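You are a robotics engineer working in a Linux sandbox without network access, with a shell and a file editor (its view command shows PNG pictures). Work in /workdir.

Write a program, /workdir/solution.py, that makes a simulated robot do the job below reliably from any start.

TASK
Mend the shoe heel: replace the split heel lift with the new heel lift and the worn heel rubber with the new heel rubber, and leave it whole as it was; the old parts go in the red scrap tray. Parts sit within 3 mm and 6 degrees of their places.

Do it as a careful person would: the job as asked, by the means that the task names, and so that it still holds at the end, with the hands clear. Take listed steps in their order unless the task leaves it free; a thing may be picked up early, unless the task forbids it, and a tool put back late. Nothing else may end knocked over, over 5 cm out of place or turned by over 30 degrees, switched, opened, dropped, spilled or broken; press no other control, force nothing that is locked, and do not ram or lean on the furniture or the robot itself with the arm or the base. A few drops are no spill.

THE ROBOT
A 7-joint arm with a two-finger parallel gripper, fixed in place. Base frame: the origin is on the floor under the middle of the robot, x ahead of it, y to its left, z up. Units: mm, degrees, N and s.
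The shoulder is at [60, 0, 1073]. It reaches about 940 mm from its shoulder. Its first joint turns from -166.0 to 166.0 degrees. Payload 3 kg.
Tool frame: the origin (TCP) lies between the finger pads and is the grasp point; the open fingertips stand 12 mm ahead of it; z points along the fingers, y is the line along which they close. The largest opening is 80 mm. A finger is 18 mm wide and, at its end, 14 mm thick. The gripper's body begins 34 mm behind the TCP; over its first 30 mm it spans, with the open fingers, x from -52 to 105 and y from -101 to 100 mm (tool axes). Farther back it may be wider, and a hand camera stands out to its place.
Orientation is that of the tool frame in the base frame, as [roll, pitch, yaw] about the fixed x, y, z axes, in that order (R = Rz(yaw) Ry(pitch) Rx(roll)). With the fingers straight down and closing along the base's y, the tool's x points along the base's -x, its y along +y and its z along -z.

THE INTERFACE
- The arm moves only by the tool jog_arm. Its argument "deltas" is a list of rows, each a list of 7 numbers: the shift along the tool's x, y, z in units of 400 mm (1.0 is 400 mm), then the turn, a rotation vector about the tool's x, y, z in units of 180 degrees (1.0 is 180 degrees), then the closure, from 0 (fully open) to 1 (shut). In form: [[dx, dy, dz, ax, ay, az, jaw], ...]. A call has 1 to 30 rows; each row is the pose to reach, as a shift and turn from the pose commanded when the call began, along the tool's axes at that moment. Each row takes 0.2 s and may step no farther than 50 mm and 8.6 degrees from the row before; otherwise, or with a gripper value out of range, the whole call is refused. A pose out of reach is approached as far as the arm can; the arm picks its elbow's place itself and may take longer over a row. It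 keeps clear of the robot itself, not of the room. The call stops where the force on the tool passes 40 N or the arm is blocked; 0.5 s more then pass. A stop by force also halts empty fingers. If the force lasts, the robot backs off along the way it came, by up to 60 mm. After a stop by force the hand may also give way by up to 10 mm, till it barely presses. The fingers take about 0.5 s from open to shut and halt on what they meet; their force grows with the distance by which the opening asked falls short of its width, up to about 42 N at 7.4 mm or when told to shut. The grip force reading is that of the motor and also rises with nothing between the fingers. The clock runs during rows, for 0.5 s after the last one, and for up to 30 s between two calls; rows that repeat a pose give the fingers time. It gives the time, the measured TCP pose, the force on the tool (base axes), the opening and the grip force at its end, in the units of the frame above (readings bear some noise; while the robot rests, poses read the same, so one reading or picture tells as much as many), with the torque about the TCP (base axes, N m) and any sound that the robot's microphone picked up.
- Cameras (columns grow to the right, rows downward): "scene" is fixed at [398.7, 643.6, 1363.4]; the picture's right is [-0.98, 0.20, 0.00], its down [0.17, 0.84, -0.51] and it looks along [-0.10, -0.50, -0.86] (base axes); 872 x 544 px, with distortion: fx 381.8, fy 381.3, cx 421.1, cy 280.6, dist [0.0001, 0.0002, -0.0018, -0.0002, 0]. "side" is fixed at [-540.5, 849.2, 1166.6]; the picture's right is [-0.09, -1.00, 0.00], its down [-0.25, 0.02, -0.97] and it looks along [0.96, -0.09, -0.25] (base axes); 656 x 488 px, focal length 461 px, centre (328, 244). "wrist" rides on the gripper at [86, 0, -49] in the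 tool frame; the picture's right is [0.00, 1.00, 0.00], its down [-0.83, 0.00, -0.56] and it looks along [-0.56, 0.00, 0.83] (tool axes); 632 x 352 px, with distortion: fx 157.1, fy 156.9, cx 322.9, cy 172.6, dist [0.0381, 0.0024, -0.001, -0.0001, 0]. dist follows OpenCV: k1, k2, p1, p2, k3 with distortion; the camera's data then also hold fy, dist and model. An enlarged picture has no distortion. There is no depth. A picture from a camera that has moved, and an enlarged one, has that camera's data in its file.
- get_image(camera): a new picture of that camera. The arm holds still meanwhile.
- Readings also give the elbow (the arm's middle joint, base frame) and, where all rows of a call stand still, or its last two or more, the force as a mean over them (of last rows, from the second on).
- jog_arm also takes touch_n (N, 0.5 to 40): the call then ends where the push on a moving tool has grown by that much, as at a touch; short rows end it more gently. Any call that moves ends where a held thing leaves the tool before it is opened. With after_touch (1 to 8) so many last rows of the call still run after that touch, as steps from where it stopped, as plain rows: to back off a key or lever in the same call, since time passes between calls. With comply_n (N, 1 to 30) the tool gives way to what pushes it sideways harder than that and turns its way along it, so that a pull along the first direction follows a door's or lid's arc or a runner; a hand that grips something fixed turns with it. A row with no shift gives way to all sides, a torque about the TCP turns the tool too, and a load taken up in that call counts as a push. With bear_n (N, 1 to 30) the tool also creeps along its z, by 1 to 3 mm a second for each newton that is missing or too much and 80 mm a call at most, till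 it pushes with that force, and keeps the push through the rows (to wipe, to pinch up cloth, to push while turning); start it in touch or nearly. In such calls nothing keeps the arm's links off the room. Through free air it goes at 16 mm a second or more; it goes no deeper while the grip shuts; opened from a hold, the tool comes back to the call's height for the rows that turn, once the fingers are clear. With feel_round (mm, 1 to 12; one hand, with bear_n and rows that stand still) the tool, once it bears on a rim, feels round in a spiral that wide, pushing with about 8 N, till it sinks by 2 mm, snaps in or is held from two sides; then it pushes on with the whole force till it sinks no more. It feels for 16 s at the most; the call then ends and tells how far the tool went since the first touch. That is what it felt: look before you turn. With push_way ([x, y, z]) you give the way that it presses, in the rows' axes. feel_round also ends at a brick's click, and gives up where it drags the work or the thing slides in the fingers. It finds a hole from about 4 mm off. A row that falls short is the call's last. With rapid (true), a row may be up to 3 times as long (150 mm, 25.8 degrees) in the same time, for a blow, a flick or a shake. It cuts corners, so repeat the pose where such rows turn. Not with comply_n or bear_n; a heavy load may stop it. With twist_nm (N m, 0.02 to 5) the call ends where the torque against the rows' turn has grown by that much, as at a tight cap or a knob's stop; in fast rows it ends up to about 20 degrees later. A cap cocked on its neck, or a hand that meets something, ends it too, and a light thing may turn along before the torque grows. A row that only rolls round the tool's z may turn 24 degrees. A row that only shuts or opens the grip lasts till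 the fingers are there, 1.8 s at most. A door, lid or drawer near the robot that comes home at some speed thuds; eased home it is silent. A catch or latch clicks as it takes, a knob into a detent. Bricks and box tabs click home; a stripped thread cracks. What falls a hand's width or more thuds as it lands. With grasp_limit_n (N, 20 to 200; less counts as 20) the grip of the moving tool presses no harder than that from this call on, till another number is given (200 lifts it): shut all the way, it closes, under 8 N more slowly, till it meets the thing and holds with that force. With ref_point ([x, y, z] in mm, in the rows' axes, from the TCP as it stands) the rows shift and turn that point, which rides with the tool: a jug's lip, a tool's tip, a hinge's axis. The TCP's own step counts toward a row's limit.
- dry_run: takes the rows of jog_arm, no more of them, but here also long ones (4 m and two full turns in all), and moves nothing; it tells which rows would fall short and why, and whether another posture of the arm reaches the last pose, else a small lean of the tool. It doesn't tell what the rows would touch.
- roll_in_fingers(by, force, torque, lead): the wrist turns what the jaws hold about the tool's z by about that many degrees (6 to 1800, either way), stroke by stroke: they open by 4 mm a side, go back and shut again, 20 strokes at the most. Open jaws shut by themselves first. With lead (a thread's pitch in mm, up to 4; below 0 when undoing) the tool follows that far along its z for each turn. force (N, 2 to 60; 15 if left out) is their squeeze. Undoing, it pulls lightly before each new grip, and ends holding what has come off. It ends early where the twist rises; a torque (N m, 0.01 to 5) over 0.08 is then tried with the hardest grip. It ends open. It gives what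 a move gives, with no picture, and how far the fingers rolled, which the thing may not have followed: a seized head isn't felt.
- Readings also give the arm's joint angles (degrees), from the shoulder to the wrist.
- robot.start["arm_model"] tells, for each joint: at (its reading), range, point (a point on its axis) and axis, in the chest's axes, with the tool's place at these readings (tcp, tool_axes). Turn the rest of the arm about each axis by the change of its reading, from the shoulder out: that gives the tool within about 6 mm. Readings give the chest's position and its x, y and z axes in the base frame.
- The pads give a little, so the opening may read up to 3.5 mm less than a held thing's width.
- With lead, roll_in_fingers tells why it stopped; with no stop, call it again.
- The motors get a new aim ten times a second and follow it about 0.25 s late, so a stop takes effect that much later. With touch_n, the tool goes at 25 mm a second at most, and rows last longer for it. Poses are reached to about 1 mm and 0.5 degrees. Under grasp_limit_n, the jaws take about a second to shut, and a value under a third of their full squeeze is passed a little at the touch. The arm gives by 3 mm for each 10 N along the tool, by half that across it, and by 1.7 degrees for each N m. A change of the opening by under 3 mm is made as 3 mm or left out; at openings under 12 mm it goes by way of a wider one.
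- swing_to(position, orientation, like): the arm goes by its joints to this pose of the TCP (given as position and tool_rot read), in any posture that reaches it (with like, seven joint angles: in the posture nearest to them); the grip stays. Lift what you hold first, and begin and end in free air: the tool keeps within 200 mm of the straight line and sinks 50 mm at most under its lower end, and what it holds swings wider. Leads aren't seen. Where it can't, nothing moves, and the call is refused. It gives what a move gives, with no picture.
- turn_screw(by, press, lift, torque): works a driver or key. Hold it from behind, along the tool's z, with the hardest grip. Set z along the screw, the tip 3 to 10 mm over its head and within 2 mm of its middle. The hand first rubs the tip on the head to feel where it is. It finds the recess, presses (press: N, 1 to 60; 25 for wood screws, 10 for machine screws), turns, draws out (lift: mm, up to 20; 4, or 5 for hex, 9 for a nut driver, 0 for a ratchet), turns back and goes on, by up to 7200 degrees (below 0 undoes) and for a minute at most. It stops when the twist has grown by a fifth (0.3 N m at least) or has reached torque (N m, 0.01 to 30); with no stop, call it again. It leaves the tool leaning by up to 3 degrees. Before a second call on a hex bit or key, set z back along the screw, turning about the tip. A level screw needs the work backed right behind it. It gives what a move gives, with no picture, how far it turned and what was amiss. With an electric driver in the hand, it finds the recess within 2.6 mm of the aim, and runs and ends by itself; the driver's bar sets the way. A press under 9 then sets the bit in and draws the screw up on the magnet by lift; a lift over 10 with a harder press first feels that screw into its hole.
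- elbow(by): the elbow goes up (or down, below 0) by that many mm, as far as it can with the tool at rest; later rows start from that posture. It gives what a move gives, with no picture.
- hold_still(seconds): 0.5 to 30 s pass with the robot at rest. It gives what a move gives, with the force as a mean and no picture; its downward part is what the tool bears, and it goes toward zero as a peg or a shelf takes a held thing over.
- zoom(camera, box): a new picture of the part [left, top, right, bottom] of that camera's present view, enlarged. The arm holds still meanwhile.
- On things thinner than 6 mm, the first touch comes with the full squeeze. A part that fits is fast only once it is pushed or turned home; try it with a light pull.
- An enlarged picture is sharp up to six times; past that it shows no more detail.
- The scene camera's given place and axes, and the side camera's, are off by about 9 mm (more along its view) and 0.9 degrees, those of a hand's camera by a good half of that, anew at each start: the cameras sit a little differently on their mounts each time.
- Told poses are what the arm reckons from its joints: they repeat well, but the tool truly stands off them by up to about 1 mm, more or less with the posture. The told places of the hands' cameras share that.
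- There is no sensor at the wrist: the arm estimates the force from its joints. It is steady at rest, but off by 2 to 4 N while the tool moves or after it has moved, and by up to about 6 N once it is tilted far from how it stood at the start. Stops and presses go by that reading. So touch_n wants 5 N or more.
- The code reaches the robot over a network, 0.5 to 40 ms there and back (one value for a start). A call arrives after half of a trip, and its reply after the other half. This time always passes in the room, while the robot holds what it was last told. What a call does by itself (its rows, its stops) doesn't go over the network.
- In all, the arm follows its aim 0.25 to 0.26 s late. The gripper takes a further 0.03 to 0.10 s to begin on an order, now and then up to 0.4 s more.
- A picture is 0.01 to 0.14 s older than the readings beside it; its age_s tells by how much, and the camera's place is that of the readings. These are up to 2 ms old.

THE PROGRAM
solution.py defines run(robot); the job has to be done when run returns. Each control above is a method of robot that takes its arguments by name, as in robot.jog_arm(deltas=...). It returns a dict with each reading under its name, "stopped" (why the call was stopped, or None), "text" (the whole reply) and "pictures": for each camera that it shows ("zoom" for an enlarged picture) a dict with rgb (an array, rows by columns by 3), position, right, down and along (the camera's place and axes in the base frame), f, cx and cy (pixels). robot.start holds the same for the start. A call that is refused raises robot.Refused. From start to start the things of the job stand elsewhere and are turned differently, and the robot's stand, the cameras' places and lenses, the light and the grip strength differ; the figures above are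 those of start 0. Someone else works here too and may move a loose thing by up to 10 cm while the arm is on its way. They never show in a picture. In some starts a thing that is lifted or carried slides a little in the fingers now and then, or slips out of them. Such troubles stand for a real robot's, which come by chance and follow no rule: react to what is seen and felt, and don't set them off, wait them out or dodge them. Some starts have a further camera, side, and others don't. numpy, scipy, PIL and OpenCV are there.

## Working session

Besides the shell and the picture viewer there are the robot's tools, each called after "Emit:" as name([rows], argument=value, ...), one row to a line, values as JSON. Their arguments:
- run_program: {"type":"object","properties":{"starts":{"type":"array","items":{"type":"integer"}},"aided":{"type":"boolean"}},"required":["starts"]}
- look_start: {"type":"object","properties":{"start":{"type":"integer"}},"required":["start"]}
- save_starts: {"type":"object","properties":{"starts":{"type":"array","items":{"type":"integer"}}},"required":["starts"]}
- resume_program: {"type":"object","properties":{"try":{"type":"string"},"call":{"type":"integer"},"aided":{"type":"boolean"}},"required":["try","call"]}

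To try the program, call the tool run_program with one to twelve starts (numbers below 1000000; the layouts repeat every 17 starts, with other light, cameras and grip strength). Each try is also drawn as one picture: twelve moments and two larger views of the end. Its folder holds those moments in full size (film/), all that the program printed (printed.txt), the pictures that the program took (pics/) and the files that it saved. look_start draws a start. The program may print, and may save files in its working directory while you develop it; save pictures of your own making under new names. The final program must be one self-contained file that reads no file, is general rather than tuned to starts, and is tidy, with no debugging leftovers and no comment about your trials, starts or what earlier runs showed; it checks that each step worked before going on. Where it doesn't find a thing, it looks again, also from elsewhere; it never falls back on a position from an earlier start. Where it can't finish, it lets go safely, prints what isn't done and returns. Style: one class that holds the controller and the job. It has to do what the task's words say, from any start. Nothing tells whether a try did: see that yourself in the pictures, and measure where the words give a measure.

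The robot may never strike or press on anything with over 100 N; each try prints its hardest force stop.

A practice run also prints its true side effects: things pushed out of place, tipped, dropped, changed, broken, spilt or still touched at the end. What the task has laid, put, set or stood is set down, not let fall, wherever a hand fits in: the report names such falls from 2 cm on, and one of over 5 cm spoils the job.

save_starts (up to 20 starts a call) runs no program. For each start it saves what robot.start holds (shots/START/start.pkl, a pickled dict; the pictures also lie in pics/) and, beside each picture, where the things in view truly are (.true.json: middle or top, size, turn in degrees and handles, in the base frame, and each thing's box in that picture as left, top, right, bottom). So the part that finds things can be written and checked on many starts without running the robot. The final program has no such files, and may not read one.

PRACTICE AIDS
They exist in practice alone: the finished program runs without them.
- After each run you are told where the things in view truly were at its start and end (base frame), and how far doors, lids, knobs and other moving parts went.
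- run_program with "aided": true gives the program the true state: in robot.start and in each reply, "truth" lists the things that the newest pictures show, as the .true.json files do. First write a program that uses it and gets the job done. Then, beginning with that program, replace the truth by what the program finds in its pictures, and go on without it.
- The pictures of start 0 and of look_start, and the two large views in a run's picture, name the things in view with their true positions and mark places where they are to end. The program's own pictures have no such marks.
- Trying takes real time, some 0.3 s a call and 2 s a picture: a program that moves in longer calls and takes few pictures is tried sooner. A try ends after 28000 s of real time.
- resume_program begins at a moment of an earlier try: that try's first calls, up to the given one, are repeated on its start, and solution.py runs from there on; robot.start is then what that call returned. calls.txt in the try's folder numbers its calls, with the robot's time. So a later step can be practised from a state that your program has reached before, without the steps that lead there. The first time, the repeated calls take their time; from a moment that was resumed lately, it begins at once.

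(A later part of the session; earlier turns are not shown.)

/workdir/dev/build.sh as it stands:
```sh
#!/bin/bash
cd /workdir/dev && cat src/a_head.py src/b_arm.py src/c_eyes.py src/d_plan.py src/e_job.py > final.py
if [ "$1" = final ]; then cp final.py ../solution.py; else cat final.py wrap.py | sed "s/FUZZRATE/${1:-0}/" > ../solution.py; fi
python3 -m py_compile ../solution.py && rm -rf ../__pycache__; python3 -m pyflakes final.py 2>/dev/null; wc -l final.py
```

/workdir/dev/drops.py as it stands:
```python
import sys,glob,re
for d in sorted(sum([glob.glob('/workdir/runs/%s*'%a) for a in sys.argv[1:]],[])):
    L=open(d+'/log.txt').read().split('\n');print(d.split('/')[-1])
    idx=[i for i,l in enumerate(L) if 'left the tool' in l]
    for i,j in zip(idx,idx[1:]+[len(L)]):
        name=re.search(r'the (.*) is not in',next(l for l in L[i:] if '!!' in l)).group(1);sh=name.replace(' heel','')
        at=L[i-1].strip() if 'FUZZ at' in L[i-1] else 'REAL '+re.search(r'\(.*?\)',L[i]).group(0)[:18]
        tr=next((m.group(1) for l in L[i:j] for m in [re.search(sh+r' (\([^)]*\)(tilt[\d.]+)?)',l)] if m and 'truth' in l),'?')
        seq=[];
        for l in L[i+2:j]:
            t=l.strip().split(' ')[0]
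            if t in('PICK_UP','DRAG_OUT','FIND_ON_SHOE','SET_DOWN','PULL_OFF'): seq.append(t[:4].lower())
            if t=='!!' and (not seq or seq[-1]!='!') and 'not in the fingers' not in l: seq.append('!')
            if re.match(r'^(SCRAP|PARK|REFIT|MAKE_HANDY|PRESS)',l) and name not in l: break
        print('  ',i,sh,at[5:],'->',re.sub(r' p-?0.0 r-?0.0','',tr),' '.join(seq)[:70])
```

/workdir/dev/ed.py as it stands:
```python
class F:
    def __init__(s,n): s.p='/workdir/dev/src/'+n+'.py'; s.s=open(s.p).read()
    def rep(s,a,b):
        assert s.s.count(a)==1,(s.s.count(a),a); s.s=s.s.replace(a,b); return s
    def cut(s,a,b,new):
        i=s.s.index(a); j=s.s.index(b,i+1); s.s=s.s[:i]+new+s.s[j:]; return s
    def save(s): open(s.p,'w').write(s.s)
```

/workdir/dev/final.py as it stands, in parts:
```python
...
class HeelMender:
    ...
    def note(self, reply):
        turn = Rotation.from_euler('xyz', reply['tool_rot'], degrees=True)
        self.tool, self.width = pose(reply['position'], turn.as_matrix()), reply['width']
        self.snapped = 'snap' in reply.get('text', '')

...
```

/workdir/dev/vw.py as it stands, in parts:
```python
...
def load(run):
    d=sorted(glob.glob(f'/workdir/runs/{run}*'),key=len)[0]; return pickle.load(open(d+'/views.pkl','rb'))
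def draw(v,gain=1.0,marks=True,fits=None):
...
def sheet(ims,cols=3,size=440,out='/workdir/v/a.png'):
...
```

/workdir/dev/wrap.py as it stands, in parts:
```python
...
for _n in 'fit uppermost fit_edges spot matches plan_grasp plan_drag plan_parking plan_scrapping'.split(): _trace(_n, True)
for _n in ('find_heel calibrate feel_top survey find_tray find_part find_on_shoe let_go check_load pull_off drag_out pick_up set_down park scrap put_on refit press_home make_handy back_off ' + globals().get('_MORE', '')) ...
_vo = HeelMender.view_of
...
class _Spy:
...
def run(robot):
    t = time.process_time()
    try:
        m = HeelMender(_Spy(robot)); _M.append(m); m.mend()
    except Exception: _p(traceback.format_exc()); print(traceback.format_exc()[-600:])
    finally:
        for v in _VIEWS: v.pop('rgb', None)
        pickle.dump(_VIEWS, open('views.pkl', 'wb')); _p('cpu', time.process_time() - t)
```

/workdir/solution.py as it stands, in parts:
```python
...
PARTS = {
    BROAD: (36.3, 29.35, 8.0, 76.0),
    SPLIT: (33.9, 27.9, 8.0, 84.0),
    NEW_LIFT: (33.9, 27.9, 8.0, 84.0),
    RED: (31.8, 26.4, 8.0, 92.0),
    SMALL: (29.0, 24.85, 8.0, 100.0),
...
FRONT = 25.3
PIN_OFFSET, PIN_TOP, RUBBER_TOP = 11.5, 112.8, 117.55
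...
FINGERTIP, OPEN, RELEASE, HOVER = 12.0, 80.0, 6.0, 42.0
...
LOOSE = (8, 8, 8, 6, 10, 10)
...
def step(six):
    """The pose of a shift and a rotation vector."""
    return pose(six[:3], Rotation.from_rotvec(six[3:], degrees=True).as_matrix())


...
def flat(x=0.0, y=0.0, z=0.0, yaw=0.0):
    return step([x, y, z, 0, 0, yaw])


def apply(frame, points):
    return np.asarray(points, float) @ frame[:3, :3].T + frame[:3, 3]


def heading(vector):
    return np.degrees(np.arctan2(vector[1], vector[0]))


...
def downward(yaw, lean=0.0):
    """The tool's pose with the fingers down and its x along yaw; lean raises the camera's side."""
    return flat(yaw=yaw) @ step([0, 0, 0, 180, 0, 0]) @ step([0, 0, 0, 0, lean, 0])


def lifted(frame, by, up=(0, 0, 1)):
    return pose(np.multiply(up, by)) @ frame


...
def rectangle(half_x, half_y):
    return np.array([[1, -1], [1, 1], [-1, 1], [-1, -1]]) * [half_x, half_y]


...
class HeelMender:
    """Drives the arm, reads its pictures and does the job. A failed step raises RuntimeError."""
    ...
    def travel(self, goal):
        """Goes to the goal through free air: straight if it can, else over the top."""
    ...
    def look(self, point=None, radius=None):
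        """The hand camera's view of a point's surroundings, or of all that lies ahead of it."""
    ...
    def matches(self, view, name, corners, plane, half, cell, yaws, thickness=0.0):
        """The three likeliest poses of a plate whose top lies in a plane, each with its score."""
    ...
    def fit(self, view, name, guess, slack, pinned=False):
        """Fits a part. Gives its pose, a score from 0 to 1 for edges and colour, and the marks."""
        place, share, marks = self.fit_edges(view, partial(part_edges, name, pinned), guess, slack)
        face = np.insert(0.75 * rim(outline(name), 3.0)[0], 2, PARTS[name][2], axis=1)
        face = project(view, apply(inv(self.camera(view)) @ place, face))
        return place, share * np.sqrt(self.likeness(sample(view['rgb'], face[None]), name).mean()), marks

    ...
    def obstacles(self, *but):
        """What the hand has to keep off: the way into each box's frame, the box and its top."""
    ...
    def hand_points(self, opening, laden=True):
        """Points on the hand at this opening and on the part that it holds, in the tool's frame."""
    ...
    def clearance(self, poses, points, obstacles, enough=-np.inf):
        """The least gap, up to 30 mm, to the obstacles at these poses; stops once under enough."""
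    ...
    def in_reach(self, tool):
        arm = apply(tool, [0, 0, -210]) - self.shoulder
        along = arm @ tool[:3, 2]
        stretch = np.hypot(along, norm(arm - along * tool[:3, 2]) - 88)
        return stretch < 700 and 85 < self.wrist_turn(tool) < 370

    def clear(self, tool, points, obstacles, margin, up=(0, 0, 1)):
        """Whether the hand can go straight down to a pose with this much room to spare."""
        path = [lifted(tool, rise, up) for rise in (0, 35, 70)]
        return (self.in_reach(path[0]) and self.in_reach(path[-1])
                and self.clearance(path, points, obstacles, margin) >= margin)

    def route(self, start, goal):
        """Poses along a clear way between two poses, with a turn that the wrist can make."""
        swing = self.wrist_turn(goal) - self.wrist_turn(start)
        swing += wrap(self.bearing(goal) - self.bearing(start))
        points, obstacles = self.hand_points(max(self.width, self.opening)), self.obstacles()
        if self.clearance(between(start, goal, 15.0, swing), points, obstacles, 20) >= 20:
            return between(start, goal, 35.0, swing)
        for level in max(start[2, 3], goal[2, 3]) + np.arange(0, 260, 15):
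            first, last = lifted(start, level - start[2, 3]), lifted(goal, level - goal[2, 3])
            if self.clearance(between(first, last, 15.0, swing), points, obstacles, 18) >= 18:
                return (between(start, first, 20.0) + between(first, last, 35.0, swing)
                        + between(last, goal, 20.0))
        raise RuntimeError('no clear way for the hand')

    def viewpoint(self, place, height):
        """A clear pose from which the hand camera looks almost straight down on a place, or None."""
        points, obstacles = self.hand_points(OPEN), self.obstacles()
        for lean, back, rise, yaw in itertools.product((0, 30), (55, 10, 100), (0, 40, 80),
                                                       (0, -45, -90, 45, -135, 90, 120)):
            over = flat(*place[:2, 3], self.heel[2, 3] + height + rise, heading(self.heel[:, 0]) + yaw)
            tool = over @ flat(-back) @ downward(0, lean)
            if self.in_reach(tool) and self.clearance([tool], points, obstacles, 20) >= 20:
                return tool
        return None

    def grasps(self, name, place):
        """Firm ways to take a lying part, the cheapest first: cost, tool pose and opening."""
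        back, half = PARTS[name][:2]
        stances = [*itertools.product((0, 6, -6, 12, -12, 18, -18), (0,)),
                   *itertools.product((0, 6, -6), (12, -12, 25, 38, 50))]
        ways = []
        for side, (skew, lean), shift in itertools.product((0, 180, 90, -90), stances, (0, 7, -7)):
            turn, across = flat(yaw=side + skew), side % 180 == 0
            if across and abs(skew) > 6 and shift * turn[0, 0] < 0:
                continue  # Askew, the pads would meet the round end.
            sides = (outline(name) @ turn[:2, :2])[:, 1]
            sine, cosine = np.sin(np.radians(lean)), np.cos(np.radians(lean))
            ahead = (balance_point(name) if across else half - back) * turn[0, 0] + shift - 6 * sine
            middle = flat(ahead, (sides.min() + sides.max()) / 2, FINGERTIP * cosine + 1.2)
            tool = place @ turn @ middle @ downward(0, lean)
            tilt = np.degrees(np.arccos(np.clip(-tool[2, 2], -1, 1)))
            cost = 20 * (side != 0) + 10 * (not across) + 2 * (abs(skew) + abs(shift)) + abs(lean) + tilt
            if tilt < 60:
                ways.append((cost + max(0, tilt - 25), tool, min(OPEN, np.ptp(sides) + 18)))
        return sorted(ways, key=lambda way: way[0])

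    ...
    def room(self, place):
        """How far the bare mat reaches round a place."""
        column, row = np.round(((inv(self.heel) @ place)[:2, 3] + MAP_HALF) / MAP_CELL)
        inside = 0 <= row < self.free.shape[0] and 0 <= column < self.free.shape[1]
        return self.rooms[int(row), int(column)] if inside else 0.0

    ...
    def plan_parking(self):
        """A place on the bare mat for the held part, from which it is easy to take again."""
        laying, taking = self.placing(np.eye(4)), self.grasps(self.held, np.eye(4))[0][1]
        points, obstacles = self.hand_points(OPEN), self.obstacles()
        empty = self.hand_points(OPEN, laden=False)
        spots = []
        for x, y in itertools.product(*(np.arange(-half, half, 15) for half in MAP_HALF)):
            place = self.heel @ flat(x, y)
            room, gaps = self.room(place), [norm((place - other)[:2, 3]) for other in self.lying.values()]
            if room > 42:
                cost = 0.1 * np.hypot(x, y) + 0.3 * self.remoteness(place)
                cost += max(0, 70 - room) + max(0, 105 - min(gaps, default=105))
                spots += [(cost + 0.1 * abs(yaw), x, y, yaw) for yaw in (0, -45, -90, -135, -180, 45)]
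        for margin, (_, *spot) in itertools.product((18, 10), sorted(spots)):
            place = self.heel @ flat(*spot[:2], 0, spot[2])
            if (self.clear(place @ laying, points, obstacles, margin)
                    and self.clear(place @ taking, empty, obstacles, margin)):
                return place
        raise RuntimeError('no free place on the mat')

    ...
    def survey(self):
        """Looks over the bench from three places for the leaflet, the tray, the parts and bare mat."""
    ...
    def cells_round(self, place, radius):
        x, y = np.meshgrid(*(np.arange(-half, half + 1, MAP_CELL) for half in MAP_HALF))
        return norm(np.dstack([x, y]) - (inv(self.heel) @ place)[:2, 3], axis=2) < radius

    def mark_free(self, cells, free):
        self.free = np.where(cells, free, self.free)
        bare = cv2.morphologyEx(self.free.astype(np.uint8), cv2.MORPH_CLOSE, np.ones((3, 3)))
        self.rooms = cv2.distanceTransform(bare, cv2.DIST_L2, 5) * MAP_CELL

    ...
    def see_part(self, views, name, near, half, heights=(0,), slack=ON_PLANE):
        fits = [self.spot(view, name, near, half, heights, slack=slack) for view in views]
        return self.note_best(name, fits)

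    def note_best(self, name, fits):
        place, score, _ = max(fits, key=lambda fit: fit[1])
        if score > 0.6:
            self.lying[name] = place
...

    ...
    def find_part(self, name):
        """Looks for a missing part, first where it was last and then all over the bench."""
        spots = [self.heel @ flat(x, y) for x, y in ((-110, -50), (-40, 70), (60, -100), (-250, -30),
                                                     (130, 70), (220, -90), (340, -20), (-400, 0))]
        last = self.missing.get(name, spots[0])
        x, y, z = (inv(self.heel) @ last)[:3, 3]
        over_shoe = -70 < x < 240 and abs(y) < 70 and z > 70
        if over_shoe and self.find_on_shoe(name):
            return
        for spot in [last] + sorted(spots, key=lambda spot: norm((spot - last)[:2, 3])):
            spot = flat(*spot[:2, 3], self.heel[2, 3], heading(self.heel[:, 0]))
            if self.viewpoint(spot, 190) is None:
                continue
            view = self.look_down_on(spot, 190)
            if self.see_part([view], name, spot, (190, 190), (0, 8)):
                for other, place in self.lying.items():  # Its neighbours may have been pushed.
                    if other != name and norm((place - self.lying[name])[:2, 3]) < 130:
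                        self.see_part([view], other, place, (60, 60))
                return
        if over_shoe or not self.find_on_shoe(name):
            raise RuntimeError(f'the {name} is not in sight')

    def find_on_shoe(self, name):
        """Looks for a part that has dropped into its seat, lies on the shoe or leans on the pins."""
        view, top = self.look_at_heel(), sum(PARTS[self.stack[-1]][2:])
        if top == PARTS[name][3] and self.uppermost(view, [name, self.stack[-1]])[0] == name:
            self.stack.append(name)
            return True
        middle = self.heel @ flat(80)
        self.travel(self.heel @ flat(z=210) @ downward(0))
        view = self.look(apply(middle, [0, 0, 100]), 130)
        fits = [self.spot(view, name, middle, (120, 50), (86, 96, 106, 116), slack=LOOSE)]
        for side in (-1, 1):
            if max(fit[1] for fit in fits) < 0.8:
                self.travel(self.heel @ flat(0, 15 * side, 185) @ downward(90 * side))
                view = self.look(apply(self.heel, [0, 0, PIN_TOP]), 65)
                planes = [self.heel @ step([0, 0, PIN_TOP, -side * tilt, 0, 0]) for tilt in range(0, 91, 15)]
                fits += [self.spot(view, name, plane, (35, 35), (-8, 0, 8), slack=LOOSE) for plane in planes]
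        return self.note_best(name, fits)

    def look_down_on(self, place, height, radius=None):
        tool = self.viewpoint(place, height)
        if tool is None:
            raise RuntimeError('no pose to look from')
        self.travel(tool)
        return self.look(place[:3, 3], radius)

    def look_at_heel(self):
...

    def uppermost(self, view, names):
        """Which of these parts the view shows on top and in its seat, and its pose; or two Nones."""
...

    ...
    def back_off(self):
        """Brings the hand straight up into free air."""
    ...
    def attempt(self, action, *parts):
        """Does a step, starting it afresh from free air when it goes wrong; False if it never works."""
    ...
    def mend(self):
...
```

```bash
cd /workdir/dev && sed -i "s/if 'left the tool' in l\]/if 'left the tool' in l or 'FUZZ DROP' in l]/" drops.py && python3 drops.py 017; sed -n '176,186p;206,226p' ../runs/017_start7/log.txt | cut -c1-190
```

```text
017_start0
   59 worn rubber at [0.0, -26.0, 123.1] -> (-504.2 -445.0 -735.5 y-111.1)tilt180 find ! find ! find ! find ! find !
   324 small lift at [0.3, -12.9, 123.0] -> (-1.0 0.6 104.5 y0.9) find pull
   348 small lift at [0.3, -25.6, 122.3] -> (10.0 -142.2 4.5 y20.9)tilt180 find pick set_
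   423 red lift at [-0.1, -0.1, 122.3] -> ? find pull
   445 red lift at [-0.5, -0.4, 122.2] -> ? find pull set_
017_start13
   58 worn rubber at [-0.4, -12.6, 122.6] -> (-0.5 0.3 114.4 y2.0) find pull
   86 worn rubber at [-0.3, -26.4, 123.4] -> (71.5 -100.2 4.4 y-168.0) find pick set_
   175 small lift at [-0.0, -13.2, 122.8] -> ? find pull
   198 small lift at [-0.0, -13.3, 123.3] -> (108.3 -86.1 27.4 y71.0)tilt90 find ! find ! find ! find !
017_start5
   96 small lift (-89.4 -85.6 57.1  -> (-112.7 -84.1 4.2 y0.1) pick set_
   150 red lift at [-0.2, -26.3, 122.8] -> (-21.5 -64.9 10.2 y1.1)tilt13 find pick drag pick set_
   251 split lift at [0.2, -25.0, 122.9] -> (-124.7 -121.6 9.2 y-126.9)tilt171 find pick pick
   313 split lift (89.4 -119.8 61.0  -> (34.4 -120.7 46.2 y-87.9)tilt180 pick set_
   383 new lift at [-0.2, 0.0, 122.8] -> (-3.9 -0.6 88.2 y0.1) find pull
   409 new lift at [0.2, -0.4, 122.6] -> ? find pull
   436 new lift at [-0.0, -51.9, 123.2] -> (-5.9 -97.4 4.2 y-6.9)tilt180 pick
   622 new rubber (-55.4 -37.9 152.0 -> (-78.8 -37.4 24.2 y-60.9)tilt90 find ! find pick find ! find ! find ! find !
017_start7
   57 worn rubber at [0.6, 1.5, 119.8] -> (-1.4 0.8 114.0 y-2.3) find pull set_
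   118 small lift at [0.6, 0.3, 122.8] -> (-1.4 0.8 104.0 y-1.3) find pull
   141 small lift at [0.9, 0.5, 123.3] -> (-2.1 0.1 104.0 y-0.3) find pull
   165 small lift at [0.7, -25.7, 122.7] -> (10.2 -69.3 9.0 y173.7)tilt169 find pick pick !
     #111 t179 n4 (-42.1 -0.6 164.8 y-0.2 p-0.0 r0.2) F [-2.7, 1.4, 1.8] w 79.8 g 0.2 
     truth small lift (10.2 -69.3 9.0 y173.7 p0.0 r0.0)tilt169
   uppermost v23 [small heel lift red heel lift] -> [red heel lift (0.2 0.8 92.2 y0.2 p0.7 r0.2)] 0.1s
     #113 t180 n4 (0.1 0.7 210.4 y-0.2 p-0.0 r0.2) F [-2.2, 0.9, -1.4] w 79.8 g 0.0 
   spot v24 small heel lift (80.0 0.0 0.0 y-0.0 p0.0 r0.0) -> [(20.8 -54.5 77.4 y174.9 p3.9 r-6.7) 0.25] 1.5s
     #115 t185 n14 (-0.1 -14.9 185.3 y-89.8 p0.1 r-0.0) F [-3.2, 0.5, 3.3] w 79.8 g 0.0 
   spot v25 small heel lift (-0.0 0.0 112.8 y-0.0 p0.0 r0.0) -> [(-34.7 21.1 118.3 y34.2 p2.1 r2.2) 0.24] 0.8s
   spot v25 small heel lift (-0.0 0.0 112.8 y-0.0 p0.0 r15.0) -> [(-36.7 34.3 108.0 y39.0 p8.6 r17.7) 0.21] 0.8s
   spot v25 small heel lift (-0.0 0.0 112.8 y-0.0 p0.0 r30.0) -> [(-3.4 -18.2 110.5 y15.3 p-15.9 r27.6) 0.02] 0.8s
   spot v25 small heel lift (-0.0 0.0 112.8 y-0.0 p0.0 r45.0) -> [(-0.1 -8.2 101.5 y1.1 p-1.8 r46.4) 0.00] 0.9s
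   spot v25 small heel lift (-0.0 0.0 112.8 y-0.0 p0.0 r60.0) -> [(-2.2 -7.7 101.5 y9.3 p5.7 r53.6) 0.04] 0.9s
 PICK_UP small heel lift
  plan_grasp small heel lift (8.9 -69.3 5.6 y173.5 p0.4 r-11.4) -> [(9.6 -80.1 17.0 y-96.7 p-23.4 r0.4) 72.30] 0.5s
    #125 t218 n3 (10.8 -81.6 86.9 y83.5 p49.9 r0.2) F [-2.2, 0.5, 3.3] w 72.8 g 0.0 
    #126 t222 n20 (9.2 -88.1 131.2 y-6.8 p13.2 r0.6) F [-1.0, -1.0, -0.4] w 72.8 g 0.1 
    #127 t227 n22 (8.8 -94.6 85.9 y-96.6 p-23.2 r0.5) F [0.4, 1.0, 1.7] w 72.8 g 0.0 
  spot v29 small heel lift (8.9 -69.3 5.6 y173.5 p0.4 r-11.4) -> [(8.7 -70.1 5.5 y173.0 p0.6 r-11.2) 0.86] 0.1s
    #129 t230 n12 t=10.0 (9.3 -83.6 28.8 y-97.1 p-23.2 r0.4) F [-2.0, 1.4, 1.3] w 72.8 g 0.1 
    #130 t232 n7 t=10.0 (9.1 -81.3 16.8 y-97.0 p-23.2 r0.4) F [-2.2, 1.2, 1.9] w 72.8 g 0.0 
    #131 t234 n3 (9.1 -81.3 16.8 y-97.0 p-23.2 r0.4) F [-2.1, 1.3, 1.9] w 53.8 g 40.2 
    #132 t235 n6 (9.5 -81.4 58.6 y-97.0 p-23.2 r0.4) F [-1.5, 0.9, 0.0] w 53.8 g 39.3 
  CHECK_LOAD 
     truth small lift (10.2 -69.3 51.0 y173.7 p0.0 r0.0)tilt169
   fit v30 small heel lift (9.1 -70.0 46.8 y173.1 p0.6 r-11.1) -> [(8.6 -68.6 47.0 y173.2 p0.9 r-10.8) 0.87] 0.0s
   spot v30 small heel lift (9.1 -70.0 46.8 y173.1 p0.6 r-11.1) -> [(8.6 -68.6 47.1 y173.3 p1.0 r-10.7) 0.94] 0.3s
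   load [-6.3, -2.3, -1.7, 9.3, -10.0, -89.7]
 !! no free place on the mat
BACK_OFF 
   #134 t241 n11 (9.9 -81.1 165.1 y-97.0 p-23.1 r0.4) F [-0.5, 1.3, 0.2] w 53.8 g 39.9 
PARK small heel lift
 !! no free place on the mat
BACK_OFF 
```

```bash
cd /workdir/dev && sed -n '622,660p' ../runs/017_start5/log.txt | grep "spot\|PICK\|plan" | cut -c1-150; sed -n '198,270p' ../runs/017_start13/log.txt | grep "spot.*y-\?0.0 p0.0 r0.0) ->" | cut -c1-150 | head -14
```

```text
    spot v87 new heel rubber (80.0 -0.0 0.0 y-0.0 p0.0 r0.0) -> [(108.6 13.5 94.9 y89.9 p-11.0 r-14.8) 0.38] 1.0s
    spot v88 new heel rubber (0.0 0.0 112.8 y-0.0 p0.0 r0.0) -> [(-1.1 -8.8 105.7 y1.6 p-0.9 r9.7) 0.00] 0.6s
    spot v88 new heel rubber (0.0 0.0 112.8 y-0.0 p0.0 r15.0) -> [(-1.9 -15.7 110.5 y3.0 p-0.1 r18.1) 0.00] 0.5s
    spot v88 new heel rubber (0.0 0.0 112.8 y-0.0 p0.0 r30.0) -> [(-0.7 -14.2 109.3 y-1.8 p2.7 r31.6) 0.00] 0.5s
    spot v88 new heel rubber (0.0 0.0 112.8 y-0.0 p0.0 r45.0) -> [(-0.4 -6.8 106.3 y1.4 p7.3 r48.1) 0.00] 0.5s
    spot v88 new heel rubber (0.0 0.0 112.8 y-0.0 p0.0 r60.0) -> [(-0.3 -8.4 108.5 y-3.0 p10.5 r65.6) 0.00] 0.5s
    spot v88 new heel rubber (0.0 0.0 112.8 y-0.0 p0.0 r75.0) -> [(-0.6 -9.9 110.2 y-3.8 p10.4 r69.7) 0.00] 0.5s
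    spot v88 new heel rubber (0.0 0.0 112.8 y-0.0 p0.0 r90.0) -> [(-0.5 -11.4 123.2 y26.5 p-80.3 r8.3) 0.00] 0.5s
    spot v89 new heel rubber (0.0 0.0 112.8 y-0.0 p0.0 r0.0) -> [(-2.7 10.1 107.3 y-2.7 p-2.3 r-10.5) 0.00] 0.5s
    spot v89 new heel rubber (0.0 0.0 112.8 y-0.0 p0.0 r-15.0) -> [(-4.3 5.7 113.2 y-6.8 p-6.1 r-18.4) 0.00] 0.5s
    spot v89 new heel rubber (0.0 0.0 112.8 y-0.0 p0.0 r-30.0) -> [(-3.3 16.1 111.5 y-0.3 p0.4 r-30.0) 0.00] 0.5s
    spot v89 new heel rubber (0.0 0.0 112.8 y-0.0 p0.0 r-45.0) -> [(-1.9 -0.4 105.3 y-8.1 p6.4 r-43.2) 0.00] 0.5s
    spot v89 new heel rubber (0.0 0.0 112.8 y-0.0 p0.0 r-60.0) -> [(-2.0 11.7 111.9 y10.0 p18.9 r-61.0) 0.00] 0.5s
    spot v89 new heel rubber (0.0 0.0 112.8 y-0.0 p0.0 r-75.0) -> [(0.1 9.3 119.9 y-1.6 p-1.9 r-72.6) 0.00] 0.5s
    spot v89 new heel rubber (0.0 0.0 112.8 y-0.0 p0.0 r-90.0) -> [(-1.5 12.0 116.7 y-8.8 p-75.1 r-14.5) 0.00] 0.5s
   spot v90 new heel rubber (-55.4 -37.9 0.0 y-0.0 p0.0 r0.0) -> [(-74.6 -30.8 -0.0 y113.2 p0.0 r-0.0) 0.33] 0.9s
   spot v31 small heel lift (80.0 0.0 0.0 y-0.0 p0.0 r0.0) -> [(-56.5 35.8 79.9 y42.6 p4.1 r1.7) 0.28] 1.4s
   spot v32 small heel lift (-0.0 0.0 112.8 y-0.0 p0.0 r0.0) -> [(-1.5 -8.3 101.0 y0.4 p1.1 r5.1) 0.00] 0.7s
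   spot v33 small heel lift (-0.0 0.0 112.8 y-0.0 p0.0 r0.0) -> [(0.9 10.6 106.8 y9.9 p2.1 r2.8) 0.00] 0.9s
  spot v34 small heel lift (1.4 -40.2 0.0 y-0.0 p0.0 r0.0) -> [(-34.9 -193.7 -0.0 y-0.5 p-0.0 r0.0) 0.47] 1.8s
  spot v35 small heel lift (60.0 -100.0 0.0 y-0.0 p0.0 r0.0) -> [(-103.3 36.7 8.0 y144.6 p-0.0 r0.0) 0.28] 0.9s
  spot v36 small heel lift (-110.0 -50.0 0.0 y-0.0 p0.0 r0.0) -> [(-125.2 -194.8 8.0 y0.3 p-0.0 r-0.1) 0.41] 1.2s
  spot v37 small heel lift (-40.0 70.0 0.0 y-0.0 p0.0 r0.0) -> [(-102.6 43.5 8.0 y44.4 p-0.0 r0.0) 0.47] 1.5s
  spot v38 small heel lift (130.0 70.0 0.0 y-0.0 p0.0 r0.0) -> [(4.4 -52.3 0.0 y-94.9 p-0.0 r-0.0) 0.17] 1.3s
  spot v39 small heel lift (220.0 -90.0 0.0 y-0.0 p0.0 r0.0) -> [(105.8 -75.7 -0.0 y160.1 p-0.0 r-0.0) 0.31] 1.2s
  spot v40 small heel lift (-250.0 -30.0 0.0 y-0.0 p0.0 r0.0) -> [(-233.9 -195.3 0.0 y3.9 p0.0 r-0.0) 0.49] 1.8s
  spot v41 small heel lift (340.0 -20.0 0.0 y-0.0 p0.0 r0.0) -> [(387.5 -194.0 0.0 y-177.8 p-0.0 r0.1) 0.38] 1.3s
  spot v42 small heel lift (-400.0 0.0 0.0 y-0.0 p0.0 r0.0) -> [(-390.1 117.0 -0.0 y-0.0 p-0.0 r-0.0) 0.41] 1.0s
   spot v44 small heel lift (80.0 0.0 0.0 y-0.0 p0.0 r0.0) -> [(-58.6 36.1 77.8 y43.9 p2.2 r4.5) 0.25] 0.8s
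   spot v45 small heel lift (-0.0 0.0 112.8 y-0.0 p0.0 r0.0) -> [(2.0 -15.3 112.1 y-9.4 p1.7 r-5.0) 0.03] 0.8s
```

```bash
cd /workdir/dev && python3 - <<'EOF'
import sys;sys.argv=['x']
exec(open('vw.py').read().split("if __name__")[0])
A=load('017_start5');B=load('017_start13')
sheet([draw(A[90],1.6,False),draw(A[91],1.6,False),draw(B[34],1.2,False),draw(B[35],1.2,False)],2,640)
EOF
```

```text
(no output)
```

View /workdir/v/a.png

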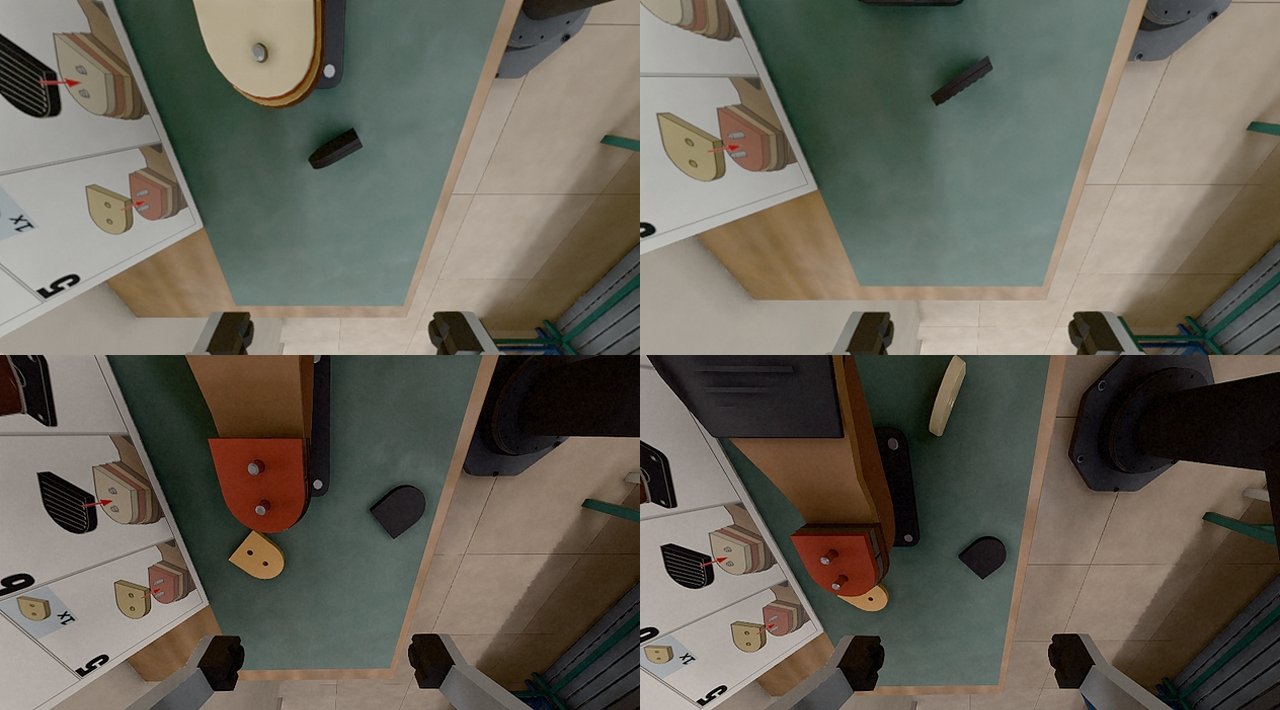

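```bash
cd /workdir/dev && cat > e33.py <<'EOF'
from ed import F
(F('d_plan')
 .rep("(12, -12, 25, 38, 50))]", "(12, -12, 25, 38, 50, -38, -50))]")
 .rep("""            if room > 42:
                cost = 0.1""", """            if room > 42:
                cost = 0.1""")
 .rep("""        for margin, (_, *spot) in itertools.product((18, 10), sorted(spots)):
            place = self.heel @ flat(*spot[:2], 0, spot[2])
            if (self.clear(place @ laying, points, obstacles, margin)
                    and self.clear(place @ taking, empty, obstacles, margin)):
""", """        for margin, (_, *spot) in itertools.product((18, 10, 5), sorted(spots)):
            place = self.heel @ flat(*spot[:2], 0, spot[2])
            if (self.clear(place @ laying, points, obstacles, margin)
                    and (margin < 10 or self.clear(place @ taking, empty, obstacles, margin))):
""")
 .rep("for yaw in (0, -45, -90, -135, -180, 45)]", "for yaw in range(-180, 180, 45)]")
 .save())
(F('e_job')
 .cut("        if over_shoe and self.find_on_shoe(name):", "    def look_down_on(", '''        if over_shoe and self.find_on_shoe(name):
            return
        bars = []
        for spot in [last] + sorted(spots, key=lambda spot: norm((spot - last)[:2, 3])):
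            spot = flat(*spot[:2, 3], self.heel[2, 3], heading(self.heel[:, 0]))
            if self.viewpoint(spot, 190) is None:
                continue
            view = self.look_down_on(spot, 190)
            if self.see_part([view], name, spot, (190, 190), (0, 8)):
                for other, place in self.lying.items():  # Its neighbours may have been pushed.
                    if other != name and norm((place - self.lying[name])[:2, 3]) < 130:
                        self.see_part([view], other, place, (60, 60))
                return
            bars += self.matches(view, name, rectangle(FRONT, 5), lifted(spot, FRONT), (130, 130), 1.8,
                                 np.arange(-90, 90, 10))
        # From above, a part that stands on its edge shows as a bar.
        bars = sorted((bar for bar in bars if self.room(bar[1]) > 10), key=lambda bar: -bar[0])
        if not (any(self.see_tilted(name, place, (90, 70, 50)) for _, place in bars[:3])
                or not over_shoe and self.find_on_shoe(name)):
            raise RuntimeError(f'the {name} is not in sight')

    def find_on_shoe(self, name):
        """Looks for a part that has dropped into its seat, lies on the shoe or leans on the pins."""
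        view, top = self.look_at_heel(), sum(PARTS[self.stack[-1]][2:])
        if top == PARTS[name][3] and self.uppermost(view, [name, self.stack[-1]])[0] == name:
            self.stack.append(name)
            return True
        middle = self.heel @ flat(80)
        self.travel(self.heel @ flat(z=210) @ downward(0))
        view = self.look(apply(middle, [0, 0, 100]), 130)
        return (self.see_part([view], name, middle, (120, 50), (86, 96, 106, 116), LOOSE)
                or self.see_tilted(name, lifted(self.heel, PIN_TOP), range(0, 91, 15)))

    def see_tilted(self, name, hinge, tilts):
        """Looks from either side for a part that is tilted about the x axis of a frame."""
        fits = [(None, 0, None)]
        for side in (-1, 1):
            tools = [hinge @ flat(0, 15 * side, height) @ downward(90 * side) for height in (75, 125)]
            tool = next(filter(self.in_free_air, tools), None)
            if tool is not None and max(fit[1] for fit in fits) < 0.8:
                self.travel(tool)
                view = self.look(hinge[:3, 3], 65)
                fits += [self.spot(view, name, hinge @ step([0, 0, 0, -side * tilt, 0, 0]), (35, 35),
                                   (-15, -5, 5), slack=LOOSE) for tilt in tilts]
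        return self.note_best(name, fits)

''').save())
(F('d_plan')
 .rep("""        points, obstacles = self.hand_points(OPEN), self.obstacles()
        for lean, back, rise, yaw in""", """        for lean, back, rise, yaw in""")
 .rep("""            if self.in_reach(tool) and self.clearance([tool], points, obstacles, 20) >= 20:
                return tool
""", """            if self.in_free_air(tool):
                return tool
""")
 .rep("""    def route(self, start, goal):
""", """    def in_free_air(self, tool):
        return (self.in_reach(tool)
                and self.clearance([tool], self.hand_points(OPEN), self.obstacles(), 20) >= 20)

    def route(self, start, goal):
""").save())
s=open('wrap.py').read()
s=s.replace("m = HeelMender(_Spy(robot)); _M.append(m); m.mend()","m = HeelMender(_Spy(robot)); _M.append(m); globals().get('_resume', HeelMender.mend)(m)")
s=s.replace("find_on_shoe let_go","find_on_shoe see_tilted let_go")
open('wrap.py','w').write(s)
EOF
python3 e33.py && ./build.sh 0 && cat > res.py <<'EOF'
"""res.py RUN LINE NAME 'stack names' -> appends a resume routine to solution.py; prints the call number"""
import sys,re,glob,pickle
run,line,name=sys.argv[1],int(sys.argv[2]),sys.argv[3];argv=sys.argv;sys.argv=['x']
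exec(open('vw.py').read().split("if __name__")[0])
L=open(f'/workdir/runs/{run}/log.txt').read().split('\n');V=load(run)
call=int([re.search(r'#(\d+) t',l).group(1) for l in L[:line] if re.search(r'#\d+ t',l)][-1])
v=[v for v in V if v['call']>call and v.get('fits')][0];f=v['fits'][0]
last=re.search(r'\((\S+) (\S+) (\S+) y',[l for l in L[:line] if re.search(r'#\d+ t',l)][-1]).groups()
open('../solution.py','a').write(f'''
def _resume(m):
    m.heel = np.array({v['heel'].tolist()}); m.mount = np.array({f[3].tolist()}); m.mat_tint = np.array({np.asarray(f[5]).tolist()})
    m.stack = [{argv[4]}]; m.opening = m.width = 70; m.back_off(); keep = m.stack; m.survey()
    m.lying.pop({name}, None); m.missing[{name}] = m.heel @ flat({','.join(last)})
    for o in m.robot.start.get('truth') or []: pass
    m.mark_free(m.cells_round(m.heel @ flat({argv[5]}), 45), True)
    for n in [{argv[6] if len(argv)>6 else ''}]: m.find_part(n)
    print(m.attempt(m.{argv[7] if len(argv)>7 else 'park'}, {name}))
''')
print(call)
EOF
python3 res.py 017_start13 198 SMALL "BROAD,SPLIT,RED" "108,-86"
```

```text
1322 final.pyTraceback (most recent call last):
  File "/workdir/dev/res.py", line 5, in <module>
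    L=open(f'/workdir/runs/{run}/log.txt').read().split('\n');V=load(run)
      ~~~~^^^^^^^^^^^^^^^^^^^^^^^^^^^^^^^^
FileNotFoundError: [Errno 2] No such file or directory: '/workdir/runs/<function run at 0x7fa8e8d4b9c0>/log.txt'
```

```bash
cd /workdir/dev && sed -i 's/^run,line,name=/RUN,line,name=/; s/{run}/{RUN}/; s/load(run)/load(RUN)/' res.py && ./build.sh 0 && python3 res.py 017_start13 198 SMALL "BROAD,SPLIT,RED" "108,-86"
```

```text
1322 final.py
120
```

Emit:
resume_program(try="017_start13", call=120, aided=true)

```text
start 13: the program ran to its end; ended at 213 s after 0 calls; force stops 0; side effects: heel lift is still touched; picture: runs/018_start13/film.png
truly, at the start (base frame, mm): broad heel lift middle [446.0, 604.0, 820.0], turned -45.0 degrees; new heel lift middle [404.0, 706.0, 744.0], turned 0.0 degrees; red heel lift middle [448.0, 603.0, 836.0], turned -45.0 degrees; small heel lift middle [449.0, 602.0, 844.0], turned -45.0 degrees; new heel rubber middle [330.0, 542.0, 744.0], turned 88.0 degrees; split heel lift middle [447.0, 604.0, 828.0], turned -45.0 degrees; worn heel rubber middle [450.0, 601.0, 853.0], turned -45.0 degrees; red scrap tray top [642.0, 359.0, 744.0], turned -45.0 degrees
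truly, at the end (base frame, mm): broad heel lift middle [446.0, 604.0, 820.0], turned -45.0 degrees; new heel lift middle [404.0, 706.0, 744.0], turned 0.0 degrees; red heel lift middle [448.0, 603.0, 836.0], turned -45.0 degrees; small heel lift middle [448.0, 602.0, 867.0], turned -45.0 degrees; new heel rubber middle [330.0, 542.0, 744.0], turned 88.0 degrees; split heel lift middle [447.0, 604.0, 828.0], turned -45.0 degrees; worn heel rubber middle [618.0, 334.0, 748.0], turned -89.0 degrees; red scrap tray top [642.0, 359.0, 744.0], turned -45.0 degrees; heel leaflet middle [631.0, 744.0, 873.0], turned -45.0 degrees; red scrap tray middle [642.0, 359.0, 754.0], turned -45.0 degrees
Traceback (most recent call last):
  File "solution.py", line 1400, in run
    m = HeelMender(_Spy(robot)); _M.append(m); globals().get('_resume', HeelMender.mend)(m)
  File "solution.py", line 326, in __init__
    self.told_mount = inv(self.tool) @ camera_pose(robot.start['pictures']['wrist'])
                                                   ~~~~~~~~~~~~~~~~~~~~~~~^^^^^^^^^
KeyError: 'wrist'
```

```bash
cd /workdir/dev && python3 - <<'EOF'
s=open('res.py').read()
s=s.replace("def _resume(m):\n","""_init = _Spy.__init__
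def _spy_init(s, robot):
    _init(s, robot); s.start = pickle.load(open('/workdir/shots/{RUN.split('start')[1]}/start.pkl', 'rb'))
_Spy.__init__ = _spy_init
def _resume(m):
    m.note(m.robot.r.start); m.aim = m.tool
""").replace("int(sys.argv[2]),","int(sys.argv[2])+1,")
open('res.py','w').write(s)
EOF
./build.sh 0 && python3 res.py 017_start13 198 SMALL "BROAD,SPLIT,RED" "108,-86"
```

```text
1322 final.py
121
```

Emit:
resume_program(try="017_start13", call=121, aided=true)

```text
start 13: the program ran to its end; ended at 482 s after 115 calls; force stops 0; side effects: none; picture: runs/019_start13/film.png
truly, at the start (base frame, mm): broad heel lift middle [446.0, 604.0, 820.0], turned -45.0 degrees; new heel lift middle [404.0, 706.0, 744.0], turned 0.0 degrees; red heel lift middle [448.0, 603.0, 836.0], turned -45.0 degrees; small heel lift middle [449.0, 602.0, 844.0], turned -45.0 degrees; new heel rubber middle [330.0, 542.0, 744.0], turned 88.0 degrees; split heel lift middle [447.0, 604.0, 828.0], turned -45.0 degrees; worn heel rubber middle [450.0, 601.0, 853.0], turned -45.0 degrees; red scrap tray top [642.0, 359.0, 744.0], turned -45.0 degrees
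truly, at the end (base frame, mm): broad heel lift middle [446.0, 604.0, 820.0], turned -45.0 degrees; new heel lift middle [404.0, 706.0, 744.0], turned 0.0 degrees; red heel lift middle [448.0, 602.0, 836.0], turned -45.0 degrees; small heel lift middle [284.0, 648.0, 744.0], turned -45.0 degrees; new heel rubber middle [330.0, 542.0, 744.0], turned 88.0 degrees; split heel lift middle [447.0, 604.0, 828.0], turned -45.0 degrees; worn heel rubber middle [618.0, 334.0, 748.0], turned -89.0 degrees; red scrap tray top [642.0, 359.0, 744.0], turned -45.0 degrees; heel leaflet middle [631.0, 744.0, 873.0], turned -45.0 degrees
Trouble: the small heel lift is not in the fingers.
Trouble: the small heel lift is not in the fingers.
True
```

```bash
cd /workdir/runs && grep -n "SEE_TILTED\|PICK_UP\|plan_grasp\|truth small\|truth.* small\|load \[\|SET_DOWN\|!! \|w 0.0\|FIND_PART" 019_start13/log.txt | cut -c1-170 | head -40;  awk '/SEE_TILTED/{c++} c==2' 019_start13/log.txt | head -24 | cut -c1-170
```

```text
7:   truth broad lift (-5.4 -0.4 80.4 y-0.0 p0.0 r0.0) new lift (-107.2 42.1 4.4 y45.0 p0.0 r0.0) red lift (-2.6 -0.4 96.4 y-0.0 p0.0 r0.0) small lift (108.3 -86.1 27.4 y
22: FIND_PART small heel lift
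28:   SEE_TILTED small heel lift (-0.0 0.0 112.8 y-0.0 p0.0 r0.0) range(0, 91, 15)
73:  SEE_TILTED small heel lift (108.6 -85.6 25.3 y-30.0 p0.0 r0.0) [90 70 50]
79: PICK_UP small heel lift
80:  plan_grasp small heel lift (110.3 -82.0 25.8 y66.3 p-89.5 r-0.0) -> [(106.2 -90.0 49.5 y-117.3 p-40.5 r0.0) 67.70] 0.1s
87:    #46 t332 n6 (106.3 -90.2 74.6 y-117.0 p-40.4 r-0.2) F [-0.6, 1.7, -1.7] w 0.0 g 21.7 stopped in row 4: the held thing left the tool
88:  !! the small heel lift is not in the fingers
89: !! the small heel lift is not in the fingers
95: FIND_PART small heel lift
98:    truth small lift (109.7 -84.7 27.4 y64.0 p0.0 r0.0)tilt90
125:  SEE_TILTED small heel lift (108.1 -84.8 25.3 y-30.0 p0.0 r0.0) [90 70 50]
131: PICK_UP small heel lift
132:  plan_grasp small heel lift (111.1 -81.5 25.9 y56.3 p-89.4 r0.1) -> [(107.1 -89.5 49.7 y-116.1 p-40.6 r-0.1) 67.70] 0.1s
138:    #77 t399 n3 (107.4 -89.8 50.5 y-116.1 p-40.6 r0.1) F [-1.3, 0.7, -1.4] w 0.0 g 23.2 
139:  !! the small heel lift is not in the fingers
140: !! the small heel lift is not in the fingers
146: FIND_PART small heel lift
149:    truth small lift (123.9 -55.0 4.4 y-133.0 p0.0 r0.0)
151: PICK_UP small heel lift
152:  plan_grasp small heel lift (121.5 -55.9 0.0 y-133.2 p-0.0 r-0.0) -> None 0.6s
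166: FIND_PART small heel lift
168:    truth small lift (198.8 -120.1 4.4 y-133.0 p0.0 r0.0)
170: PICK_UP small heel lift
171:  plan_grasp small heel lift (198.0 -121.0 0.0 y-133.3 p0.0 r-0.0) -> [(191.7 -127.3 14.4 y-127.3 p-12.0 r0.0) 70.51] 0.5s
181:     truth small lift (199.5 -120.8 46.4 y-133.0 p0.0 r0.0)
184:   load [-5.2, 0.7, -2.6, 0.5, -11.9, -6.1]
188:   truth small lift (-212.7 -83.0 72.4 y-6.0 p0.0 r0.0)tilt12
189: SET_DOWN (-150.0 -85.0 0.0 y-0.0 p0.0 r0.0) 14
192:     truth small lift (-151.2 -83.7 47.4 y-0.0 p0.0 r0.0)tilt2
195:   load [-5.0, 0.6, -2.5, 0.6, -11.9, -5.8]
  SEE_TILTED small heel lift (108.6 -85.6 25.3 y-30.0 p0.0 r0.0) [90 70 50]
     #37 t316 n20 (-87.6 -81.7 134.5 y-41.2 p11.1 r0.0) F [-0.7, 1.0, -1.7] w 80.0 g 0.1 
     #38 t319 n14 (101.0 -97.9 101.0 y-119.9 p-0.1 r0.1) F [-2.5, 0.9, -0.5] w 80.0 g 0.0 
   spot v16 small heel lift (108.6 -85.6 25.3 y-30.0 p0.0 r90.0) -> [(110.3 -82.0 25.8 y65.2 p-89.5 r-0.0) 0.90] 0.8s
   spot v16 small heel lift (108.6 -85.6 25.3 y-30.0 p0.0 r70.0) -> [(110.3 -82.0 25.8 y66.3 p-89.5 r-0.0) 0.91] 0.8s
   spot v16 small heel lift (108.6 -85.6 25.3 y-30.0 p0.0 r50.0) -> [(115.4 -77.0 12.6 y-39.8 p-3.9 r49.2) 0.27] 0.6s
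 PICK_UP small heel lift
  plan_grasp small heel lift (110.3 -82.0 25.8 y66.3 p-89.5 r-0.0) -> [(106.2 -90.0 49.5 y-117.3 p-40.5 r0.0) 67.70] 0.1s
    #40 t323 n3 (101.0 -97.8 101.0 y-119.8 p-0.1 r-0.0) F [-2.5, 1.0, -0.6] w 68.0 g 0.0 
    #41 t325 n8 (73.5 -151.5 49.2 y-117.4 p-40.6 r0.3) F [0.9, 0.8, 1.1] w 68.0 g 0.0 
  spot v17 small heel lift (110.3 -82.0 25.8 y66.3 p-89.5 r-0.0) -> [(110.5 -82.1 26.3 y48.3 p-89.5 r0.1) 0.98] 0.1s
    #43 t328 n12 t=10.0 (100.5 -99.9 49.6 y-117.0 p-40.3 r-0.2) F [-0.5, 1.5, 0.7] w 68.0 g 0.1 
    #44 t330 n6 t=10.0 (106.3 -90.0 49.8 y-117.0 p-40.3 r-0.2) F [-2.9, 0.4, -1.3] w 68.0 g 0.1 
    #45 t331 n3 (106.8 -89.3 52.0 y-117.3 p-40.5 r0.1) F [-1.0, -0.7, 4.7] w 44.4 g 30.0 
    #46 t332 n6 (106.3 -90.2 74.6 y-117.0 p-40.4 r-0.2) F [-0.6, 1.7, -1.7] w 0.0 g 21.7 stopped in row 4: the held thing left the tool
  !! the small heel lift is not in the fingers
 !! the small heel lift is not in the fingers
BACK_OFF 
   #47 t334 n3 (106.2 -90.3 74.2 y-117.0 p-40.4 r-0.2) F [-0.2, 1.2, -0.7] w 63.8 g 0.1 
   #48 t336 n10 (107.0 -90.8 165.1 y-117.0 p-40.3 r-0.2) F [1.5, 1.7, -1.3] w 63.8 g 0.1 
   #49 t338 n3 (107.0 -90.8 165.1 y-117.0 p-40.3 r-0.2) F [1.5, 1.7, -1.3] w 79.6 g 0.0 
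PARK small heel lift
 FIND_PART small heel lift
    #50 t342 n20 (55.9 -89.8 188.1 y-10.4 p-3.7 r-0.1) F [-0.4, 1.8, -0.3] w 79.6 g 0.2 
```

```bash
cd /workdir/dev && cat > e34.py <<'EOF'
from ed import F
(F('d_plan')
 .rep("""            tool = lifted(tool, max(0, self.heel[2, 3] + 0.8 - apply(tool, points)[:, 2].min()))
            if cost < least and self.clear(""", """            sunk = max(0, self.heel[2, 3] + 0.8 - apply(tool, points)[:, 2].min())
            tool = lifted(tool, sunk)
            if cost < least and sunk < 7 and self.clear(""").save())
EOF
python3 e34.py; ./build.sh 0 && python3 res.py 017_start13 198 SMALL "BROAD,SPLIT,RED" "108,-86"
```

```text
1323 final.py
121
```

Emit:
resume_program(try="017_start13", call=121, aided=true)

```text
start 13: the program ran to its end; ended at 363 s after 57 calls; force stops 0; side effects: none; picture: runs/020_start13/film.png
truly, at the start (base frame, mm): broad heel lift middle [446.0, 604.0, 820.0], turned -45.0 degrees; new heel lift middle [404.0, 706.0, 744.0], turned 0.0 degrees; red heel lift middle [448.0, 603.0, 836.0], turned -45.0 degrees; small heel lift middle [449.0, 602.0, 844.0], turned -45.0 degrees; new heel rubber middle [330.0, 542.0, 744.0], turned 88.0 degrees; split heel lift middle [447.0, 604.0, 828.0], turned -45.0 degrees; worn heel rubber middle [450.0, 601.0, 853.0], turned -45.0 degrees; red scrap tray top [642.0, 359.0, 744.0], turned -45.0 degrees
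truly, at the end (base frame, mm): broad heel lift middle [446.0, 604.0, 820.0], turned -45.0 degrees; new heel lift middle [404.0, 706.0, 744.0], turned 0.0 degrees; red heel lift middle [448.0, 602.0, 836.0], turned -45.0 degrees; small heel lift middle [299.0, 656.0, 744.0], turned -13.0 degrees; new heel rubber middle [330.0, 542.0, 744.0], turned 88.0 degrees; split heel lift middle [447.0, 604.0, 828.0], turned -45.0 degrees; worn heel rubber middle [618.0, 334.0, 748.0], turned -89.0 degrees; red scrap tray top [642.0, 359.0, 744.0], turned -45.0 degrees; heel leaflet middle [631.0, 744.0, 873.0], turned -45.0 degrees
True
```

```bash
cd /workdir/dev; grep -n "PICK_UP\|plan_grasp\|truth small\|load \[\|SET_DOWN\|!! \|w 0.0\|g 3[0-9]" ../runs/020_start13/log.txt | cut -c1-150 | head -24; ./build.sh 0 && python3 res.py 017_start5 622 NEW_RUBBER "BROAD,NEW_LIFT,RED,SMALL" "-79,-37" "" refit
```

```text
79: PICK_UP small heel lift
80:  plan_grasp small heel lift (110.4 -82.1 25.8 y61.2 p-89.4 r0.0) -> [(105.5 -91.5 28.8 y62.6 p52.6 r0.0) 67.70] 0.1s
87:    #46 t338 n3 (105.1 -91.5 28.5 y62.7 p52.6 r0.2) F [-1.1, 1.0, -0.6] w 49.0 g 30.1 
88:    #47 t339 n6 (105.1 -91.5 71.1 y62.8 p52.6 r0.2) F [0.3, 1.9, -4.1] w 49.0 g 30.4 
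90:     truth small lift (108.3 -86.1 70.4 y-139.0 p0.0 r0.0)tilt90
101:   load [4.9, -0.3, 3.2, -58.3, -0.3, 170.2]
103:   #49 t346 n21 (-205.2 -70.5 85.2 y0.1 p-0.2 r-0.0) F [-1.6, 0.3, 0.3] w 49.0 g 30.2 
104:   truth small lift (-202.8 -70.3 80.4 y180.0 p0.0 r0.0)tilt37
105: SET_DOWN (-150.0 -70.0 0.0 y45.0 p0.0 r0.0) 14
106:    #51 t351 n22 (-147.8 -68.7 64.9 y-134.3 p-10.2 r-0.1) F [-1.9, 2.1, 0.4] w 49.0 g 30.0 
108:     truth small lift (-149.8 -69.6 59.4 y45.0 p0.0 r0.0)tilt27
119:   load [11.7, 0.3, -1.5, 55.7, -5.8, -159.6]
121:    #54 t357 n6 t=10.0 (-143.1 -66.1 44.6 y-147.9 p-9.9 r0.1) F [-1.9, -0.9, -0.6] w 49.0 g 30.5 
122:    #55 t359 n11 t=10.0 (-143.3 -65.6 28.6 y-147.9 p-9.9 r0.1) F [0.0, 2.1, 1.2] w 49.0 g 30.1 
1323 final.py
365
```

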